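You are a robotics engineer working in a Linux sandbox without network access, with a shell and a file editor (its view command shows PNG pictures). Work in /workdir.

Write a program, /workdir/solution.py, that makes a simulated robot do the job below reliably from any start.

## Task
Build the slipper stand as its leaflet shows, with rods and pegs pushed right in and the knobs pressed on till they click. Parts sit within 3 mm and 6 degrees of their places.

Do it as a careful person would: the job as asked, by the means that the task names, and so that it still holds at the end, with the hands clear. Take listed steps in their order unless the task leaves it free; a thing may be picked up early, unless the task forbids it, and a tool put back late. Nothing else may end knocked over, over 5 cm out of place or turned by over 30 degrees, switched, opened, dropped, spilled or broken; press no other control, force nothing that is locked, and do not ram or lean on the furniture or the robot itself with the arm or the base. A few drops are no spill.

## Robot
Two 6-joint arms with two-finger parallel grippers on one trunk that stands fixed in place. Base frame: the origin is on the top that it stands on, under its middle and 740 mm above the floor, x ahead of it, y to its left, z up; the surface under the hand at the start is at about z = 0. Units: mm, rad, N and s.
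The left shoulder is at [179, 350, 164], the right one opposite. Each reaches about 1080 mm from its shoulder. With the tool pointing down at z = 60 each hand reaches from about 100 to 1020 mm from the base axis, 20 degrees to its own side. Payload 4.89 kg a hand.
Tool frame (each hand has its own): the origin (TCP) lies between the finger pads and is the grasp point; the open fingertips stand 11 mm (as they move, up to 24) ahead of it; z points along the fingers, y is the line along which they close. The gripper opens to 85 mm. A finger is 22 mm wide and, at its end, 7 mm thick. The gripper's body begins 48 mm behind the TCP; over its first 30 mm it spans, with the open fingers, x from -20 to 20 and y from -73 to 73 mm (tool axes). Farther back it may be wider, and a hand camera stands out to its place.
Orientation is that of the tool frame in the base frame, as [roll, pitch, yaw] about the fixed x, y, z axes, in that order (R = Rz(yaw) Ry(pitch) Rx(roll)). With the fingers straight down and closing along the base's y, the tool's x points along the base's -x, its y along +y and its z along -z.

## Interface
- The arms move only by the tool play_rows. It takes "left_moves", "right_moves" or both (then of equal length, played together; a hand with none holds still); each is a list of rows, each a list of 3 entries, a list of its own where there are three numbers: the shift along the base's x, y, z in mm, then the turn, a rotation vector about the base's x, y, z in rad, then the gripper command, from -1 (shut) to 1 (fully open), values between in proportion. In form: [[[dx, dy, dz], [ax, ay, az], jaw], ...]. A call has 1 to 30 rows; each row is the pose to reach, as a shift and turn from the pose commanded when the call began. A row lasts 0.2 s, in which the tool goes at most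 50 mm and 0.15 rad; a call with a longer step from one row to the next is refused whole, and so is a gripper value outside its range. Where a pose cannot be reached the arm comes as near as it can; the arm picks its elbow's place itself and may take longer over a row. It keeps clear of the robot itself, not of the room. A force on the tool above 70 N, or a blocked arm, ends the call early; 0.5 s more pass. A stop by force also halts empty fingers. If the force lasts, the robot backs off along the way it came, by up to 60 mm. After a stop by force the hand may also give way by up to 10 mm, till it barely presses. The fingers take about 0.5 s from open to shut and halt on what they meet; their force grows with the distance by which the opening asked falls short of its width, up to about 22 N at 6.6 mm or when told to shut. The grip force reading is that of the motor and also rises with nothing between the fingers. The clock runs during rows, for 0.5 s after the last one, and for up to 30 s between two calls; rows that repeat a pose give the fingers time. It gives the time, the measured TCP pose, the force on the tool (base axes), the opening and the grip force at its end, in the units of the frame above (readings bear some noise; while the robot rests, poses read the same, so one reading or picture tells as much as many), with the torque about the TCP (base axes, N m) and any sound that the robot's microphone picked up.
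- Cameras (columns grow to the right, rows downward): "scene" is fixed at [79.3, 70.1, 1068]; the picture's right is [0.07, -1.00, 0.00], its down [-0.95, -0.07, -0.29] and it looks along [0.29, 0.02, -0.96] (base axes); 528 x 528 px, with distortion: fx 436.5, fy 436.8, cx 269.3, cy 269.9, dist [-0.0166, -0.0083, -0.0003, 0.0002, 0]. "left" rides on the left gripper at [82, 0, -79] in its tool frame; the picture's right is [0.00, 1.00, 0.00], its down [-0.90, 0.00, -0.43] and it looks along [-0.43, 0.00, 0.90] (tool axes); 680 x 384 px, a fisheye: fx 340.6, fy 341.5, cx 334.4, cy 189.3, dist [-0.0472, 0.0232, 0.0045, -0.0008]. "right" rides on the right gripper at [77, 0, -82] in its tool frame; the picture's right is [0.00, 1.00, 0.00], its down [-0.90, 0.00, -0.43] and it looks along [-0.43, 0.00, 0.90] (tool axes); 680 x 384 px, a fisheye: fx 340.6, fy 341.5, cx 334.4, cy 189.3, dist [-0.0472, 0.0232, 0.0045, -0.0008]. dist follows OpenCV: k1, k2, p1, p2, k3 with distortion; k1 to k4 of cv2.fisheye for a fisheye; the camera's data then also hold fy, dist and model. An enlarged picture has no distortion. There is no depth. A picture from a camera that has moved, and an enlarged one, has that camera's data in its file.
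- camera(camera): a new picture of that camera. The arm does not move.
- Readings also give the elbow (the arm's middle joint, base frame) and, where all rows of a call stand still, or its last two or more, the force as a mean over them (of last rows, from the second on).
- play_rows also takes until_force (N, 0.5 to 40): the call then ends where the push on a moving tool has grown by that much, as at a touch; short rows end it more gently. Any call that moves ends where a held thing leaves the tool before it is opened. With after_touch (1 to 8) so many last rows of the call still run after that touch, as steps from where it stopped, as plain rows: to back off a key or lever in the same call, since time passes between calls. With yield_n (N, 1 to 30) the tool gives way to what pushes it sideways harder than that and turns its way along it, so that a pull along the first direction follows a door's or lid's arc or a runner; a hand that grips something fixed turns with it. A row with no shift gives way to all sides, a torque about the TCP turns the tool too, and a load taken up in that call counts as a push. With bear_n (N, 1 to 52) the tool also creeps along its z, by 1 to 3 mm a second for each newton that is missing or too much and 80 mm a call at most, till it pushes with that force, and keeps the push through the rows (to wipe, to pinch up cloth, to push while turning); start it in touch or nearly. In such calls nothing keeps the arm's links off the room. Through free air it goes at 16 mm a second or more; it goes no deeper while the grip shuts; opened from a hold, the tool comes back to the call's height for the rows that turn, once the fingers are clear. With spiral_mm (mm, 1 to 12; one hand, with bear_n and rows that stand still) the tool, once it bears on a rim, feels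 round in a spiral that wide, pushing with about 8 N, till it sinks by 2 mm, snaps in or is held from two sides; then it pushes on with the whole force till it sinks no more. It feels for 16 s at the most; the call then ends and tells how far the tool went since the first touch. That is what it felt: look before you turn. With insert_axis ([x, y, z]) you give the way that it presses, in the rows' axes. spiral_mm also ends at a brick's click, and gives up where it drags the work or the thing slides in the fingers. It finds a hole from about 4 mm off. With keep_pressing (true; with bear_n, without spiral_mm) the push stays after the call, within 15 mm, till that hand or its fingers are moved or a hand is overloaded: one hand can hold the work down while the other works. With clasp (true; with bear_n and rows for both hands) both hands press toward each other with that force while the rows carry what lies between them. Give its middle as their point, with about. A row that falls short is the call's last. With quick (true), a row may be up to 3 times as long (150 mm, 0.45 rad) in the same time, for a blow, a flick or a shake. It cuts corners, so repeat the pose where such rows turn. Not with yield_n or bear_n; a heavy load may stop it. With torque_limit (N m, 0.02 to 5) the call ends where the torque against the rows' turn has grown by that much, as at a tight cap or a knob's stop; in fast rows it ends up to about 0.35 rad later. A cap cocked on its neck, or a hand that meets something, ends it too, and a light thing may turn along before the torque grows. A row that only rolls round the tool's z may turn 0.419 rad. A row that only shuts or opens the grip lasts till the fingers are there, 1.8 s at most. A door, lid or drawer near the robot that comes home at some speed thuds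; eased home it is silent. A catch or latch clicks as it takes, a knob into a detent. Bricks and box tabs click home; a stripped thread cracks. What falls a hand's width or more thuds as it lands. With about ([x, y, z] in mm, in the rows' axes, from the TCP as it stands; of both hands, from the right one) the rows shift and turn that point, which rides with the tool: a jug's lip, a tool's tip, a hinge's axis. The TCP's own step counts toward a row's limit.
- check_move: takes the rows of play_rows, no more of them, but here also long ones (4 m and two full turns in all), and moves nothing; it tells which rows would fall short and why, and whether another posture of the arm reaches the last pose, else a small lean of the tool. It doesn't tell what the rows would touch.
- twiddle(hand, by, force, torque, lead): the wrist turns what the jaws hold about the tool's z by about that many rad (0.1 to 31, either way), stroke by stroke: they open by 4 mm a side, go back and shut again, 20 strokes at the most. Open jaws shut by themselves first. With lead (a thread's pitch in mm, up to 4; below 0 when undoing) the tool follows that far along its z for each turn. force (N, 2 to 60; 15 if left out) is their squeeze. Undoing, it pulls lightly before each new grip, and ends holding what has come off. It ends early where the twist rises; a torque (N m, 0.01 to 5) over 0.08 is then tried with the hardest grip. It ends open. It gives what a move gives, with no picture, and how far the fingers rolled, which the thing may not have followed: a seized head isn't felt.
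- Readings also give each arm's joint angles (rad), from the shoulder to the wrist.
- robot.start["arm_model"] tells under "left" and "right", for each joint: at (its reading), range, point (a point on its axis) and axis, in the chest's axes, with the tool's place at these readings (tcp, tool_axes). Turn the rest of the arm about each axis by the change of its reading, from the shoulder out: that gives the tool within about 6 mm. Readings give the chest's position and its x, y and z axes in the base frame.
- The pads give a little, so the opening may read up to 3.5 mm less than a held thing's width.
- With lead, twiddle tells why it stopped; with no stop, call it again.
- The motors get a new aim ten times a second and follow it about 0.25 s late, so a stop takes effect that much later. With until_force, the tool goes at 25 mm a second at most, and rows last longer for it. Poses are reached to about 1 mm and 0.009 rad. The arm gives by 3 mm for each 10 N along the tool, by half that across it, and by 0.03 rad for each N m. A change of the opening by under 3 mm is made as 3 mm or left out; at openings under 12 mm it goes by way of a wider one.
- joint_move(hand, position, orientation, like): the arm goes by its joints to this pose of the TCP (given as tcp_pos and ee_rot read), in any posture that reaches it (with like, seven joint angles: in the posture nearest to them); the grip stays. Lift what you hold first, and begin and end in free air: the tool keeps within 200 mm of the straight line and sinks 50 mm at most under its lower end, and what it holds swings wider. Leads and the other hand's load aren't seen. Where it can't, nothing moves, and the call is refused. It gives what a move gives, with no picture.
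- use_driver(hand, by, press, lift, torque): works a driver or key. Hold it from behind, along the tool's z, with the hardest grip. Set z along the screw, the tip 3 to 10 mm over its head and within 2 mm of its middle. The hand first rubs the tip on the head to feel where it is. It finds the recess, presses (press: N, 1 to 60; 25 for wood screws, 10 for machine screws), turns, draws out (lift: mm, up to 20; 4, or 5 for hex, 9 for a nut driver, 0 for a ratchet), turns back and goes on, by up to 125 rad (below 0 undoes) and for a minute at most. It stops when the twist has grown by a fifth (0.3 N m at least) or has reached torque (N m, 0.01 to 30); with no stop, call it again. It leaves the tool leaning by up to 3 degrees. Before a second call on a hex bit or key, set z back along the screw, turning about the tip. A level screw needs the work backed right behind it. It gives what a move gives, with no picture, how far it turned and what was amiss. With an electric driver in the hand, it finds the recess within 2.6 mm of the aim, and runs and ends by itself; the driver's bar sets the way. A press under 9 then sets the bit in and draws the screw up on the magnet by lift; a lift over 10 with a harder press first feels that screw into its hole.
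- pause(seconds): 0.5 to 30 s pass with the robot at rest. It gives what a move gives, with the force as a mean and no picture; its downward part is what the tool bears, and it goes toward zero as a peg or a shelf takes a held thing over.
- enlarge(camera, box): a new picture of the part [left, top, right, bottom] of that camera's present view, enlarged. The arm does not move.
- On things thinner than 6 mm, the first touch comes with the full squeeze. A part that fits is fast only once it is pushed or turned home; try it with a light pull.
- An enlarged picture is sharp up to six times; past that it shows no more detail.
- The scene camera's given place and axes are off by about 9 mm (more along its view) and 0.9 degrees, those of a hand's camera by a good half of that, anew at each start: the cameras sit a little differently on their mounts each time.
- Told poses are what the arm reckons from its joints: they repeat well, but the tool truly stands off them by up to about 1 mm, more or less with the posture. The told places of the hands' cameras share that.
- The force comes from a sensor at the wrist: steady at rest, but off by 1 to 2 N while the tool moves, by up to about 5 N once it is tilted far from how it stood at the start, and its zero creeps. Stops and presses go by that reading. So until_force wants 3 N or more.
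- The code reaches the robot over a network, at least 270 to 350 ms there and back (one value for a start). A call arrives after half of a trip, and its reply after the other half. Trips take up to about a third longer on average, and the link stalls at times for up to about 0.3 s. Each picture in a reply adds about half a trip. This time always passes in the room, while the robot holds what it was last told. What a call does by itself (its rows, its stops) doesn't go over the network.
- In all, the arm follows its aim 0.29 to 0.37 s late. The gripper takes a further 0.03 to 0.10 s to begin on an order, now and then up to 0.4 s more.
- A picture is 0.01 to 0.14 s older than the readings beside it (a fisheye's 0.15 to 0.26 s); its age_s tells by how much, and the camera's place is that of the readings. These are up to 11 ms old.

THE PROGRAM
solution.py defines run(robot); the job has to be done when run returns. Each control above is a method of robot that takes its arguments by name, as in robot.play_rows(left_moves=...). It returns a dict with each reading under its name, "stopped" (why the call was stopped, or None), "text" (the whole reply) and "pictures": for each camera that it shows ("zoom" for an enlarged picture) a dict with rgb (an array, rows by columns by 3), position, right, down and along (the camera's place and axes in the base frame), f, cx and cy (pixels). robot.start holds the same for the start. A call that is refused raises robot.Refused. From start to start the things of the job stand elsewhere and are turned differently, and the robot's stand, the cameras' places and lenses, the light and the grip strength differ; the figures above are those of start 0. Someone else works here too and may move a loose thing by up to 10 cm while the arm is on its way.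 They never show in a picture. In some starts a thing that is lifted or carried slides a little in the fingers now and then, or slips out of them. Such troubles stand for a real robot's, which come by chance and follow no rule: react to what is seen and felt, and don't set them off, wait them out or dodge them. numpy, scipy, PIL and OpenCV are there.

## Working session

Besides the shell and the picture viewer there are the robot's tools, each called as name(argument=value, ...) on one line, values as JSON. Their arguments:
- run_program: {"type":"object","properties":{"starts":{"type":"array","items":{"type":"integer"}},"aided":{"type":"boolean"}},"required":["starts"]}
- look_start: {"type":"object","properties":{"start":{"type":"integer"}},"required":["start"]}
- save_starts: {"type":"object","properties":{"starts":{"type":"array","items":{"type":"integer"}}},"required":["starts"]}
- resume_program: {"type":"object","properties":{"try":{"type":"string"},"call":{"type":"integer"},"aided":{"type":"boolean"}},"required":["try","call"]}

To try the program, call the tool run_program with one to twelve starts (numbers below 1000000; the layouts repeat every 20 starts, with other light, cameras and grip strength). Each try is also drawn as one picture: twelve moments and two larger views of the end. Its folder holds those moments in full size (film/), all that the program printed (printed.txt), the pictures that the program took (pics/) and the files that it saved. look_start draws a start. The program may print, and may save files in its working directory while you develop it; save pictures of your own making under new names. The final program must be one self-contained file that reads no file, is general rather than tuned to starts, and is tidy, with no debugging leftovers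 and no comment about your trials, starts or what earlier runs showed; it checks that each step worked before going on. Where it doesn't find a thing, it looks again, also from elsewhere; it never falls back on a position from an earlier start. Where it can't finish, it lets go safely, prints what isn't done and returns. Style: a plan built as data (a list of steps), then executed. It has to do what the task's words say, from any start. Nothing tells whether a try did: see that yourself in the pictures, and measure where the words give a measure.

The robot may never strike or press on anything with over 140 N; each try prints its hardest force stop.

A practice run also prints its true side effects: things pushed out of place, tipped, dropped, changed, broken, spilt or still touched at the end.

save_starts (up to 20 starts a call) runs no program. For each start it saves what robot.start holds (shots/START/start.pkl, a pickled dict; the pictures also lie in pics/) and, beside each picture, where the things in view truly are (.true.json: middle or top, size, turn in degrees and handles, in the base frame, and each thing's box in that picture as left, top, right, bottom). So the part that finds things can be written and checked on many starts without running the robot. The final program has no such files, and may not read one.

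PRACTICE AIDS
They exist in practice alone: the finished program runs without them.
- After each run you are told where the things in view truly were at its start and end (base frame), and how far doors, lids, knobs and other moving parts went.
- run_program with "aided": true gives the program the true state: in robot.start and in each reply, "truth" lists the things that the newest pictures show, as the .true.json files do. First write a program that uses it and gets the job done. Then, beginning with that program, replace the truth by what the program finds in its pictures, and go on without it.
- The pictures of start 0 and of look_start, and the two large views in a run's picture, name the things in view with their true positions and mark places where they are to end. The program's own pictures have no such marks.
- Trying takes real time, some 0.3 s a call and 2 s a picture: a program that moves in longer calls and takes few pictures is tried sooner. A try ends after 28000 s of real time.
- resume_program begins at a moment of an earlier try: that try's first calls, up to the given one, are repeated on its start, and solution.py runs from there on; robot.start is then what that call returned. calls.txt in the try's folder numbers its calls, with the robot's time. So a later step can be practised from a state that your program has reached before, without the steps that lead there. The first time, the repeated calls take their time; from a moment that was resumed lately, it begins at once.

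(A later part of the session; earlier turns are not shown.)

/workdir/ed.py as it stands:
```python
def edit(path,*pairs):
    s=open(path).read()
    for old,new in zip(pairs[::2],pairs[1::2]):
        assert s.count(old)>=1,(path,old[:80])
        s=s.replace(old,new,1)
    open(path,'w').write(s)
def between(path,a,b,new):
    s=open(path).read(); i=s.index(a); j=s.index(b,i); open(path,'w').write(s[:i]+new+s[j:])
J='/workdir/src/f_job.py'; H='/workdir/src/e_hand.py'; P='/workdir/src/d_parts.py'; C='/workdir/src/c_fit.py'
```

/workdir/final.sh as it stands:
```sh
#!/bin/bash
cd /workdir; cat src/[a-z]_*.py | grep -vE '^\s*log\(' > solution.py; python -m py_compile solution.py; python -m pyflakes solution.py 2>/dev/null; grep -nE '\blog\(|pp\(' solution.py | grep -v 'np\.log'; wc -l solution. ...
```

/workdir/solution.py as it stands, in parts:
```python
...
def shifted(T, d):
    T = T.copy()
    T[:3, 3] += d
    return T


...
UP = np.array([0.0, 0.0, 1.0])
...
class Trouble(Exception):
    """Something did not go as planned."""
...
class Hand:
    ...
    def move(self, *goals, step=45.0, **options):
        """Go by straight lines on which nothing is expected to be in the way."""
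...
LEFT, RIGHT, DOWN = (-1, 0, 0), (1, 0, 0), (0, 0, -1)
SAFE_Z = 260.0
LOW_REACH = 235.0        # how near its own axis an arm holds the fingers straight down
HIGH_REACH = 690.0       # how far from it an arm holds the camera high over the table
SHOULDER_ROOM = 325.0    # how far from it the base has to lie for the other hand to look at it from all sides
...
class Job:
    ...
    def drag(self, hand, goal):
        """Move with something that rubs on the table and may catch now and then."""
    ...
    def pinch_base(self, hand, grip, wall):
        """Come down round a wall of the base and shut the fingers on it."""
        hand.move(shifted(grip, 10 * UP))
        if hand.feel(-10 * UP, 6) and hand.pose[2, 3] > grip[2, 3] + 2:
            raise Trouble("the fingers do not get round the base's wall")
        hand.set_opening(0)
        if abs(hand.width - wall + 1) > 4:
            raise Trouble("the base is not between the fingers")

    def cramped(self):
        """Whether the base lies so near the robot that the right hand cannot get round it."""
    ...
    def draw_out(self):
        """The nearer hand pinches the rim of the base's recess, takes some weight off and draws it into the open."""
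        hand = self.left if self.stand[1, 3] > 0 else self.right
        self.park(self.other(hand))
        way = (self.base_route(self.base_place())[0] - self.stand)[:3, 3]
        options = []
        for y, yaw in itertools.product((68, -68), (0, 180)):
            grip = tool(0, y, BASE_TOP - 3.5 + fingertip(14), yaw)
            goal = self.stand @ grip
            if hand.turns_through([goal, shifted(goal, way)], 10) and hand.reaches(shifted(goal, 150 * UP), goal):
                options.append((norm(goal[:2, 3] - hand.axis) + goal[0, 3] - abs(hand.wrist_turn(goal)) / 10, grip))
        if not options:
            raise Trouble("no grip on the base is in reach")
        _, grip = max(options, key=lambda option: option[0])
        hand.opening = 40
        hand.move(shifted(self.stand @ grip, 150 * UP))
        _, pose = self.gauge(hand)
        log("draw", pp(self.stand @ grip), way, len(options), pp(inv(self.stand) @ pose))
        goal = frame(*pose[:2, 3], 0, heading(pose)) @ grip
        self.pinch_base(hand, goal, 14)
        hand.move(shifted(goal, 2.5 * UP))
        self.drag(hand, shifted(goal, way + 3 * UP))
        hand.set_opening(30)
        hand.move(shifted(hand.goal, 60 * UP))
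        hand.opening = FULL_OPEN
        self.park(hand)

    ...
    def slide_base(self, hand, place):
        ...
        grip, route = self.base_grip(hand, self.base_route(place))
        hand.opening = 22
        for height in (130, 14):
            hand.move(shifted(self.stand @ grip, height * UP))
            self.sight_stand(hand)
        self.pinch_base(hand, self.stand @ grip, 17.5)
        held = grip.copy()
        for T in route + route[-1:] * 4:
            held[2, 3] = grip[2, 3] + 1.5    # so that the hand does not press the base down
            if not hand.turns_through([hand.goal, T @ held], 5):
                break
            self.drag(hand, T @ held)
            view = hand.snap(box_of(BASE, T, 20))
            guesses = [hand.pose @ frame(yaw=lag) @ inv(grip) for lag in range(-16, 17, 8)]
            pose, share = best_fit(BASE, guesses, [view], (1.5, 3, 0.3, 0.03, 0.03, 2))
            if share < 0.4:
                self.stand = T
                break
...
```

run_program(starts=[372,362,371,343,376,367,374,368])

```text
start 372: the program ran to its end; ended at 126 s after 73 calls; force stops 0; side effects: none; picture: runs/093_start372/film.png
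truly, at the start (base frame, mm): slipper stand base middle [242.0, -7.0, 12.0], turned -43.0 degrees; heel plate middle [409.0, 260.0, 20.0], turned -86.0 degrees; cross rail middle [427.0, -310.0, 20.0], turned -86.0 degrees; slipper sign middle [493.0, -246.0, 22.0], turned -86.0 degrees; side board middle [392.0, 431.0, 86.0], turned -86.0 degrees; brass rod middle [317.0, -321.0, 22.0], turned 4.0 degrees; locking peg middle [286.0, 231.0, 22.0], turned -175.0 degrees; side board middle [396.0, 371.0, 86.0], turned -86.0 degrees; brass rod middle [362.0, -317.0, 22.0], turned 4.0 degrees; locking peg middle [503.0, -385.0, 22.0], turned -168.0 degrees; rod knob middle [276.0, 393.0, 22.0], turned 4.0 degrees; rod knob middle [280.0, 323.0, 22.0], turned 4.0 degrees; slipper stand leaflet middle [609.0, 18.0, 133.0], turned -86.0 degrees; rod tray middle [409.0, -312.0, 10.0], turned -86.0 degrees; board tray middle [365.0, 317.0, 11.0], turned -86.0 degrees
truly, at the end (base frame, mm): slipper stand base middle [392.0, -1.0, 12.0], turned -86.0 degrees; heel plate middle [409.0, 260.0, 20.0], turned -86.0 degrees; cross rail middle [427.0, -310.0, 20.0], turned -86.0 degrees; slipper sign middle [493.0, -246.0, 22.0], turned -86.0 degrees; side board middle [392.0, 431.0, 86.0], turned -86.0 degrees; brass rod middle [317.0, -321.0, 22.0], turned 4.0 degrees; locking peg middle [286.0, 231.0, 22.0], turned -175.0 degrees; side board middle [396.0, 371.0, 86.0], turned -86.0 degrees; brass rod middle [362.0, -317.0, 22.0], turned 4.0 degrees; locking peg middle [503.0, -385.0, 22.0], turned -168.0 degrees; rod knob middle [276.0, 393.0, 22.0], turned 4.0 degrees; rod knob middle [280.0, 323.0, 22.0], turned 4.0 degrees; slipper stand leaflet middle [609.0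, 18.0, 133.0], turned -86.0 degrees; rod tray middle [409.0, -312.0, 10.0], turned -86.0 degrees; board tray middle [365.0, 317.0, 11.0], turned -86.0 degrees
                                                                                                                                                                                                                                                                                                                                                                                                                                                                                                                                                                                                                                                                                                                                                                                                                                                                                                                                                                                                                                                                                                                                                                                                                                                                                                                                                                                                                                                                                                                                                                                                                                                                                                                                                                                                                                                                                                                                                                                                                                                                                                                                                                                                                                                                                                                                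                                                                                                                                                                                                                                                                
[]

start 362: the program ran to its end; ended at 152 s after 90 calls; force stops 0; side effects: none; picture: runs/093_start362/film.png
truly, at the start (base frame, mm): slipper stand base middle [200.0, 41.0, 12.0], turned 100.0 degrees; heel plate middle [458.0, 282.0, 20.0], turned -97.0 degrees; cross rail middle [371.0, -282.0, 20.0], turned -97.0 degrees; slipper sign middle [448.0, -230.0, 22.0], turned -97.0 degrees; side board middle [473.0, 453.0, 86.0], turned -97.0 degrees; brass rod middle [261.0, -272.0, 22.0], turned -7.0 degrees; locking peg middle [332.0, 276.0, 22.0], turned 174.0 degrees; side board middle [466.0, 394.0, 86.0], turned -97.0 degrees; brass rod middle [306.0, -277.0, 22.0], turned -6.0 degrees; locking peg middle [432.0, -369.0, 22.0], turned -178.0 degrees; rod knob middle [352.0, 438.0, 22.0], turned -6.0 degrees; rod knob middle [344.0, 368.0, 22.0], turned -6.0 degrees; slipper stand leaflet middle [610.0, 8.0, 133.0], turned -97.0 degrees; board tray middle [425.0, 346.0, 11.0], turned -97.0 degrees; rod tray middle [353.0, -280.0, 10.0], turned -97.0 degrees; blue plug middle [571.0, -697.0, 8.0], turned -90.0 degrees
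truly, at the end (base frame, mm): slipper stand base middle [400.0, 28.0, 12.0], turned -96.0 degrees; heel plate middle [458.0, 282.0, 20.0], turned -97.0 degrees; cross rail middle [371.0, -282.0, 20.0], turned -97.0 degrees; slipper sign middle [448.0, -230.0, 22.0], turned -97.0 degrees; side board middle [473.0, 453.0, 86.0], turned -97.0 degrees; brass rod middle [261.0, -272.0, 22.0], turned -7.0 degrees; locking peg middle [332.0, 276.0, 22.0], turned 174.0 degrees; side board middle [466.0, 394.0, 86.0], turned -97.0 degrees; brass rod middle [306.0, -277.0, 22.0], turned -6.0 degrees; locking peg middle [432.0, -369.0, 22.0], turned -178.0 degrees; rod knob middle [352.0, 438.0, 22.0], turned -6.0 degrees; rod knob middle [344.0, 368.0, 22.0], turned -6.0 degrees; slipper stand leaflet middle [610.0, 8.0, 133.0], turned -97.0 degrees; rod tray middle [353.0, -280.0, 10.0], turned -97.0 degrees; board tray middle [425.0, 346.0, 11.0], turned -97.0 degrees
                                                                                                                                                                                                                                                                                                                                                                                                                                                                                                                                                                                                                                                                                                                                                                                                                                                                                                                                                                                                                                                                                                                                                                                                                                                                                                                                                                                                                                                                           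                                                                                                                                                                                                                                                                                                                                                                                                                                                                                                                                                                                                                                                                                                                                                                                                                                                                                                                                                                                                                                                                                                                     
[]

start 371: the program ran to its end; ended at 123 s after 66 calls; force stops 0; side effects: none; picture: runs/093_start371/film.png
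truly, at the start (base frame, mm): slipper stand base middle [233.0, 54.0, 12.0], turned -134.0 degrees; heel plate middle [423.0, 324.0, 20.0], turned -90.0 degrees; cross rail middle [398.0, -246.0, 20.0], turned -90.0 degrees; slipper sign middle [469.0, -187.0, 22.0], turned -90.0 degrees; side board middle [419.0, 496.0, 86.0], turned -90.0 degrees; brass rod middle [288.0, -248.0, 22.0], turned 0.0 degrees; locking peg middle [298.0, 304.0, 22.0], turned -180.0 degrees; side board middle [419.0, 436.0, 86.0], turned -90.0 degrees; brass rod middle [333.0, -248.0, 22.0], turned 0.0 degrees; locking peg middle [468.0, -327.0, 22.0], turned -172.0 degrees; rod knob middle [300.0, 467.0, 22.0], turned 0.0 degrees; rod knob middle [300.0, 397.0, 22.0], turned 0.0 degrees; slipper stand leaflet middle [604.0, 68.0, 133.0], turned -90.0 degrees; rod tray middle [380.0, -246.0, 10.0], turned -90.0 degrees; board tray middle [383.0, 384.0, 11.0], turned -90.0 degrees
truly, at the end (base frame, mm): slipper stand base middle [394.0, 69.0, 12.0], turned -89.0 degrees; heel plate middle [423.0, 324.0, 20.0], turned -90.0 degrees; cross rail middle [398.0, -246.0, 20.0], turned -90.0 degrees; slipper sign middle [469.0, -187.0, 22.0], turned -90.0 degrees; side board middle [419.0, 496.0, 86.0], turned -90.0 degrees; brass rod middle [288.0, -248.0, 22.0], turned 0.0 degrees; locking peg middle [298.0, 304.0, 22.0], turned -180.0 degrees; side board middle [419.0, 436.0, 86.0], turned -90.0 degrees; brass rod middle [333.0, -248.0, 22.0], turned 0.0 degrees; locking peg middle [468.0, -327.0, 22.0], turned -172.0 degrees; rod knob middle [300.0, 467.0, 22.0], turned 0.0 degrees; rod knob middle [300.0, 397.0, 22.0], turned 0.0 degrees; slipper stand leaflet middle [604.0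, 68.0, 133.0], turned -90.0 degrees; rod tray middle [380.0, -246.0, 10.0], turned -90.0 degrees; board tray middle [383.0, 384.0, 11.0], turned -90.0 degrees
                                                                                                                                                                                                                                                                                                                                                                                                                                                                                                                                                                                                                                                                                                                                                                                                                                                                                                                                                                                                                                                                                                                                                                                                                                                                                                                                                                                                                                                                                                                                                                                                                                                                                                                                                                                                                                                                                                                                                                                                                                                                                                                                                                                                                                                                                                                                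                                                                                                                                                                                                                                                                
[]

start 343: the program ran to its end; ended at 134 s after 79 calls; force stops 0; side effects: none; picture: runs/093_start343/film.png
truly, at the start (base frame, mm): slipper stand base middle [260.0, 59.0, 12.0], turned -166.0 degrees; heel plate middle [379.0, 336.0, 20.0], turned -88.0 degrees; cross rail middle [374.0, -235.0, 20.0], turned -88.0 degrees; slipper sign middle [443.0, -173.0, 22.0], turned -88.0 degrees; side board middle [369.0, 507.0, 86.0], turned -88.0 degrees; brass rod middle [264.0, -241.0, 22.0], turned 2.0 degrees; locking peg middle [255.0, 312.0, 22.0], turned -178.0 degrees; side board middle [371.0, 447.0, 86.0], turned -88.0 degrees; brass rod middle [309.0, -239.0, 22.0], turned 2.0 degrees; locking peg middle [447.0, -313.0, 22.0], turned -170.0 degrees; rod knob middle [251.0, 475.0, 22.0], turned 2.0 degrees; rod knob middle [253.0, 404.0, 22.0], turned 2.0 degrees; slipper stand leaflet middle [569.0, 86.0, 133.0], turned -88.0 degrees; rod tray middle [356.0, -235.0, 10.0], turned -88.0 degrees; board tray middle [337.0, 394.0, 11.0], turned -88.0 degrees
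truly, at the end (base frame, mm): slipper stand base middle [361.0, 76.0, 12.0], turned -89.0 degrees; heel plate middle [379.0, 336.0, 20.0], turned -88.0 degrees; cross rail middle [374.0, -235.0, 20.0], turned -88.0 degrees; slipper sign middle [443.0, -173.0, 22.0], turned -88.0 degrees; side board middle [369.0, 507.0, 86.0], turned -88.0 degrees; brass rod middle [264.0, -241.0, 22.0], turned 2.0 degrees; locking peg middle [255.0, 312.0, 22.0], turned -178.0 degrees; side board middle [371.0, 447.0, 86.0], turned -88.0 degrees; brass rod middle [309.0, -239.0, 22.0], turned 2.0 degrees; locking peg middle [447.0, -313.0, 22.0], turned -170.0 degrees; rod knob middle [251.0, 475.0, 22.0], turned 2.0 degrees; rod knob middle [253.0, 404.0, 22.0], turned 2.0 degrees; slipper stand leaflet middle [569.0, 86.0, 133.0], turned -88.0 degrees; rod tray middle [356.0, -235.0, 10.0], turned -88.0 degrees; board tray middle [337.0, 394.0, 11.0], turned -88.0 degrees
                                                                                                                                                                                                                                                                                                                                                                                                                                                                                                                                                                                                                                                                                                                                                                                                                                                                                                                                                                                                                                                                                                                                                                                                                                                                                                                                                                                                                                                                             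                                                                                                                                                                                                                                                                                                                                                                                                                                                                                                                                                                                                                                                                                                                                                                                                                                                                                                                                                                                                                                                                                                                   
[]

start 376: the program ran to its end; ended at 180 s after 105 calls; force stops 0; side effects: none; picture: runs/093_start376/film.png
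truly, at the start (base frame, mm): slipper stand base middle [221.0, 122.0, 12.0], turned 84.0 degrees; heel plate middle [361.0, 371.0, 20.0], turned -88.0 degrees; cross rail middle [363.0, -199.0, 20.0], turned -88.0 degrees; slipper sign middle [431.0, -136.0, 22.0], turned -88.0 degrees; side board middle [349.0, 543.0, 86.0], turned -88.0 degrees; brass rod middle [253.0, -206.0, 22.0], turned 2.0 degrees; locking peg middle [237.0, 346.0, 22.0], turned -177.0 degrees; side board middle [352.0, 483.0, 86.0], turned -88.0 degrees; brass rod middle [298.0, -204.0, 22.0], turned 2.0 degrees; locking peg middle [436.0, -276.0, 22.0], turned -169.0 degrees; rod knob middle [231.0, 509.0, 22.0], turned 3.0 degrees; rod knob middle [234.0, 439.0, 22.0], turned 3.0 degrees; board tray middle [319.0, 430.0, 11.0], turned -88.0 degrees; rod tray middle [345.0, -200.0, 10.0], turned -88.0 degrees; slipper stand leaflet middle [554.0, 124.0, 133.0], turned -88.0 degrees
truly, at the end (base frame, mm): slipper stand base middle [342.0, 124.0, 12.0], turned -89.0 degrees; heel plate middle [361.0, 371.0, 20.0], turned -88.0 degrees; cross rail middle [363.0, -199.0, 20.0], turned -88.0 degrees; slipper sign middle [431.0, -136.0, 22.0], turned -88.0 degrees; side board middle [349.0, 543.0, 86.0], turned -88.0 degrees; brass rod middle [253.0, -206.0, 22.0], turned 2.0 degrees; locking peg middle [237.0, 346.0, 22.0], turned -177.0 degrees; side board middle [352.0, 483.0, 86.0], turned -88.0 degrees; brass rod middle [298.0, -204.0, 22.0], turned 2.0 degrees; locking peg middle [436.0, -276.0, 22.0], turned -169.0 degrees; rod knob middle [231.0, 509.0, 22.0], turned 3.0 degrees; rod knob middle [234.0, 439.0, 22.0], turned 3.0 degrees; slipper stand leaflet middle [554.0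, 124.0, 133.0], turned -88.0 degrees; rod tray middle [345.0, -200.0, 10.0], turned -88.0 degrees; board tray middle [319.0, 430.0, 11.0], turned -88.0 degrees
                                                                                                                                                                                                                                                                                                                                                                                                                                                                                                                                                                                                                                                                                                                                                                                                                                                                                                                                                                                                                                                                                                                                                                                                                                                                                                                                                                                                                                                                                                                                                                                                                                                                                                                                                                                                                                                                                                                                                                                                                                                                                                                                                                                                                                                                                                                               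                                                                                                                                                                                                                                                                 
[]

start 367: the program ran to its end; ended at 139 s after 79 calls; force stops 0; side effects: none; picture: runs/093_start367/film.png
truly, at the start (base frame, mm): slipper stand base middle [276.0, 97.0, 12.0], turned 156.0 degrees; heel plate middle [378.0, 348.0, 20.0], turned -89.0 degrees; cross rail middle [366.0, -223.0, 20.0], turned -89.0 degrees; slipper sign middle [435.0, -162.0, 22.0], turned -89.0 degrees; side board middle [370.0, 519.0, 86.0], turned -89.0 degrees; brass rod middle [256.0, -227.0, 22.0], turned 1.0 degrees; locking peg middle [253.0, 325.0, 22.0], turned -178.0 degrees; side board middle [371.0, 459.0, 86.0], turned -89.0 degrees; brass rod middle [301.0, -226.0, 22.0], turned 1.0 degrees; locking peg middle [438.0, -301.0, 22.0], turned -171.0 degrees; rod knob middle [251.0, 488.0, 22.0], turned 1.0 degrees; rod knob middle [253.0, 418.0, 22.0], turned 1.0 degrees; slipper stand leaflet middle [564.0, 96.0, 133.0], turned -89.0 degrees; rod tray middle [348.0, -223.0, 10.0], turned -89.0 degrees; board tray middle [337.0, 407.0, 11.0], turned -89.0 degrees
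truly, at the end (base frame, mm): slipper stand base middle [352.0, 89.0, 12.0], turned -90.0 degrees; heel plate middle [378.0, 348.0, 20.0], turned -89.0 degrees; cross rail middle [366.0, -223.0, 20.0], turned -89.0 degrees; slipper sign middle [435.0, -162.0, 22.0], turned -89.0 degrees; side board middle [370.0, 519.0, 86.0], turned -89.0 degrees; brass rod middle [256.0, -227.0, 22.0], turned 1.0 degrees; locking peg middle [253.0, 325.0, 22.0], turned -178.0 degrees; side board middle [371.0, 459.0, 86.0], turned -89.0 degrees; brass rod middle [301.0, -226.0, 22.0], turned 1.0 degrees; locking peg middle [438.0, -301.0, 22.0], turned -171.0 degrees; rod knob middle [251.0, 488.0, 22.0], turned 1.0 degrees; rod knob middle [253.0, 418.0, 22.0], turned 1.0 degrees; slipper stand leaflet middle [564.0, 96.0, 133.0], turned -89.0 degrees; rod tray middle [348.0, -223.0, 10.0], turned -89.0 degrees; board tray middle [337.0, 407.0, 11.0], turned -89.0 degrees
                                                                                                                                                                                                                                                                                                                                                                                                                                                                                                                                                                                                                                                                                                                                                                                                                                                                                                                                                                                                                                                                                                                                                                                                                                                                                                                                                                                                                                                                             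                                                                                                                                                                                                                                                                                                                                                                                                                                                                                                                                                                                                                                                                                                                                                                                                                                                                                                                                                                                                                                                                                                                   
[]

start 374: the program ran to its end; ended at 119 s after 66 calls; force stops 0; side effects: none; picture: runs/093_start374/film.png
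truly, at the start (base frame, mm): slipper stand base middle [186.0, -14.0, 12.0], turned -102.0 degrees; heel plate middle [313.0, 254.0, 20.0], turned -90.0 degrees; cross rail middle [319.0, -295.0, 19.0], turned 90.0 degrees; slipper sign middle [361.0, -256.0, 22.0], turned -90.0 degrees; side board middle [307.0, 427.0, 86.0], turned -90.0 degrees; brass rod middle [180.0, -318.0, 22.0], turned 0.0 degrees; locking peg middle [188.0, 234.0, 22.0], turned -179.0 degrees; side board middle [307.0, 366.0, 86.0], turned -90.0 degrees; brass rod middle [225.0, -318.0, 22.0], turned 0.0 degrees; locking peg middle [361.0, -396.0, 22.0], turned -172.0 degrees; rod knob middle [188.0, 397.0, 22.0], turned 0.0 degrees; rod knob middle [188.0, 327.0, 22.0], turned 0.0 degrees; slipper stand leaflet middle [495.0, 0.0, 133.0], turned -90.0 degrees; rod tray middle [273.0, -316.0, 10.0], turned -90.0 degrees
truly, at the end (base frame, mm): slipper stand base middle [285.0, -6.0, 12.0], turned -80.0 degrees; heel plate middle [313.0, 254.0, 20.0], turned -90.0 degrees; cross rail middle [319.0, -295.0, 19.0], turned 90.0 degrees; slipper sign middle [361.0, -256.0, 22.0], turned -90.0 degrees; side board middle [307.0, 427.0, 86.0], turned -90.0 degrees; brass rod middle [180.0, -318.0, 22.0], turned 0.0 degrees; locking peg middle [188.0, 234.0, 22.0], turned -179.0 degrees; side board middle [307.0, 366.0, 86.0], turned -90.0 degrees; brass rod middle [225.0, -318.0, 22.0], turned 0.0 degrees; locking peg middle [361.0, -396.0, 22.0], turned -172.0 degrees; rod knob middle [188.0, 397.0, 22.0], turned 0.0 degrees; rod knob middle [188.0, 327.0, 22.0], turned 0.0 degrees; slipper stand leaflet middle [495.0, 0.0, 133.0], turned -90.0 degrees; rod tray middle [273.0, -316.0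, 10.0], turned -90.0 degrees; board tray middle [272.0, 315.0, 11.0], turned -90.0 degrees
                                                                                                                                                                                                                                                                                                                                                                                                                                                                                                                                                                                                                                                                                                                                                                                                                                                                                                                                                                                                                                                                                                                                                                                                                                                                                                                                                                                                                                                                                                                                                                                                                                                                                                                                                                                                                                                                                                                                                                                                                                                                                                                                                                                                                                                                                                                                                                                                    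                                                                                                                                                                                            
[]

start 368: the program ran to its end; ended at 135 s after 74 calls; force stops 0; side effects: none; picture: runs/093_start368/film.png
truly, at the start (base frame, mm): slipper stand base middle [263.0, 92.0, 12.0], turned 21.0 degrees; heel plate middle [453.0, 352.0, 20.0], turned -95.0 degrees; cross rail middle [378.0, -214.0, 20.0], turned -95.0 degrees; slipper sign middle [453.0, -161.0, 22.0], turned -95.0 degrees; side board middle [464.0, 523.0, 86.0], turned -95.0 degrees; brass rod middle [268.0, -206.0, 22.0], turned -5.0 degrees; locking peg middle [327.0, 343.0, 22.0], turned 175.0 degrees; side board middle [459.0, 463.0, 86.0], turned -95.0 degrees; brass rod middle [313.0, -210.0, 22.0], turned -5.0 degrees; locking peg middle [440.0, -300.0, 22.0], turned -177.0 degrees; rod knob middle [343.0, 505.0, 22.0], turned -5.0 degrees; rod knob middle [336.0, 435.0, 22.0], turned -5.0 degrees; slipper stand leaflet middle [611.0, 81.0, 133.0], turned -95.0 degrees; rod tray middle [360.0, -212.0, 10.0], turned -95.0 degrees; board tray middle [419.0, 415.0, 11.0], turned -95.0 degrees
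truly, at the end (base frame, mm): slipper stand base middle [398.0, 99.0, 12.0], turned -95.0 degrees; heel plate middle [453.0, 352.0, 20.0], turned -95.0 degrees; cross rail middle [378.0, -214.0, 20.0], turned -95.0 degrees; slipper sign middle [453.0, -161.0, 22.0], turned -95.0 degrees; side board middle [464.0, 523.0, 86.0], turned -95.0 degrees; brass rod middle [268.0, -206.0, 22.0], turned -5.0 degrees; locking peg middle [327.0, 343.0, 22.0], turned 175.0 degrees; side board middle [459.0, 463.0, 86.0], turned -95.0 degrees; brass rod middle [313.0, -210.0, 22.0], turned -5.0 degrees; locking peg middle [440.0, -300.0, 22.0], turned -177.0 degrees; rod knob middle [343.0, 505.0, 22.0], turned -5.0 degrees; rod knob middle [336.0, 435.0, 22.0], turned -5.0 degrees; slipper stand leaflet middle [611.0, 81.0, 133.0], turned -95.0 degrees; rod tray middle [360.0, -212.0, 10.0], turned -95.0 degrees; board tray middle [419.0, 415.0, 11.0], turned -95.0 degrees
                                                                                                                                                                                                                                                                                                                                                                                                                                                                                                                                                                                                                                                                                                                                                                                                                                                                                                                                                                                                                                                                                                                                                                                                                                                                                                                                                                                                                                                                          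                                                                                                                                                                                                                                                                                                                                                                                                                                                                                                                                                                                                                                                                                                                                                                                                                                                                                                                                                                                                                                                                                                                      
[]
```

```bash
cd /workdir && for d in runs/093_start*; do echo -n "$d "; grep -E " r n.*force': 25" $d/printed.txt | awk '{n++} /stopped in row/{s++} /left the/{l++} END{printf "drags %d caught %d slipped %d ",n,s,l}'; grep -c "force': 6}" $d/printed.txt | tr '\n' ' '; grep -E "^slid" $d/printed.txt | wc -l; grep -E "^base, label" $d/printed.txt; done; grep -E " r n.*force': 25" runs/093_start372/printed.txt | cut -c1-130
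```

```text
runs/093_start343 drags 11 caught 0 slipped 0 1 11
runs/093_start362 drags 14 caught 0 slipped 0 1 14
runs/093_start367 drags 11 caught 0 slipped 0 1 11
runs/093_start368 drags 9 caught 0 slipped 0 1 9
runs/093_start371 drags 6 caught 0 slipped 0 1 6
runs/093_start372 drags 8 caught 2 slipped 0 1 6
runs/093_start374 drags 5 caught 0 slipped 0 1 5
runs/093_start376 drags 12 caught 0 slipped 0 2 12
   #33 r n10 {'until_force': 25} [333.0, -73.9, 42.5] F [6.1, -1.9, 0.2] M [-0.28, 0.12, 0.08] w 17.8 stopped in row 3 (right hand
   #35 r n8 {'until_force': 25} [339.6, -74.0, 42.3] F [5.4, -1.0, -0.1] M [-0.18, -0.12, -0.01] w 17.8 stopped in row 2 (right ha
   #37 r n7 {'until_force': 25} [419.8, -69.1, 41.7] F [-5.3, -0.3, -4.6] M [-0.01, 0.2, 0.55] w 17.8 
   #40 r n2 {'until_force': 25} [403.9, -83.2, 42.0] F [-1.8, -1.8, -0.1] M [-0.47, 0.2, 0.84] w 18.5 
   #43 r n3 {'until_force': 25} [383.1, -94.1, 41.9] F [-3.7, -1.1, -1.7] M [-0.32, 0.32, 0.89] w 18.9 
   #46 r n3 {'until_force': 25} [359.8, -98.7, 42.1] F [-5.0, 0.1, -0.4] M [0.05, 0.08, 0.92] w 18.9 
   #49 r n3 {'until_force': 25} [382.4, -97.2, 42.0] F [-5.0, -0.2, -0.2] M [0.01, 0.07, 0.93] w 18.5 
   #52 r n3 {'until_force': 25} [405.5, -95.2, 41.6] F [-3.8, -0.7, -1.4] M [-0.08, 0.24, 0.78] w 17.8 
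```

```bash
cd /workdir && python - <<'E'
from ed import *
edit(J,'''        """Come down round a wall of the base and shut the fingers on it."""''','''        """Shut the fingers on a wall of the base and take some of its weight, so that it slides freely."""''',
'''            raise Trouble("the base is not between the fingers")
''','''            raise Trouble("the base is not between the fingers")
        hand.move(shifted(grip, EASE * UP))
''',
'''        hand.move(shifted(goal, 2.5 * UP))
        self.drag(hand, shifted(goal, way + 3 * UP))
''','''        self.drag(hand, shifted(goal, way + (EASE + 1) * UP))
''',
'''            held[2, 3] = grip[2, 3] + 1.5    # so that the hand does not press the base down
''','''            held[2, 3] = grip[2, 3] + EASE
''',
'''"""The nearer hand pinches the rim of the base's recess, takes some weight off and draws it into the open."""''',
'''"""The nearer hand draws the base into the open by the rim of its recess."""''',
'''SAFE_Z = 260.0
''','''SAFE_Z = 260.0
EASE = 2.0               # how far the hand rises with the base's wall in its fingers
''')
E
cp -r src src_v16; ./final.sh; awk 'length>120' solution.py; cp solution.py final_v16.py; diff final_v14.py solution.py
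```

```text
1770 solution.py
741a742
> EASE = 2.0               # how far the hand rises with the base's wall in its fingers
907c908
<         guesses = [shifted(rough, unit(rough[:3, 3] - view.eye) * far) for far in (-7, 7)]
---
>         guesses = [shifted(rough, unit(rough[:3, 3] - view.eye) * far) for far in range(-27, 28, 9)]
1030c1031
<         """Come down round a wall of the base and shut the fingers on it."""
---
>         """Shut the fingers on a wall of the base and take some of its weight, so that it slides freely."""
1036a1038
>         hand.move(shifted(grip, EASE * UP))
1044c1046
<         """The nearer hand pinches the rim of the base's recess, takes some weight off and draws it into the open."""
---
>         """The nearer hand draws the base into the open by the rim of its recess."""
1062,1063c1064
<         hand.move(shifted(goal, 2.5 * UP))
<         self.drag(hand, shifted(goal, way + 3 * UP))
---
>         self.drag(hand, shifted(goal, way + (EASE + 1) * UP))
1092c1093
<         held = grip
---
>         held = grip.copy()
1093a1095
>             held[2, 3] = grip[2, 3] + EASE
```

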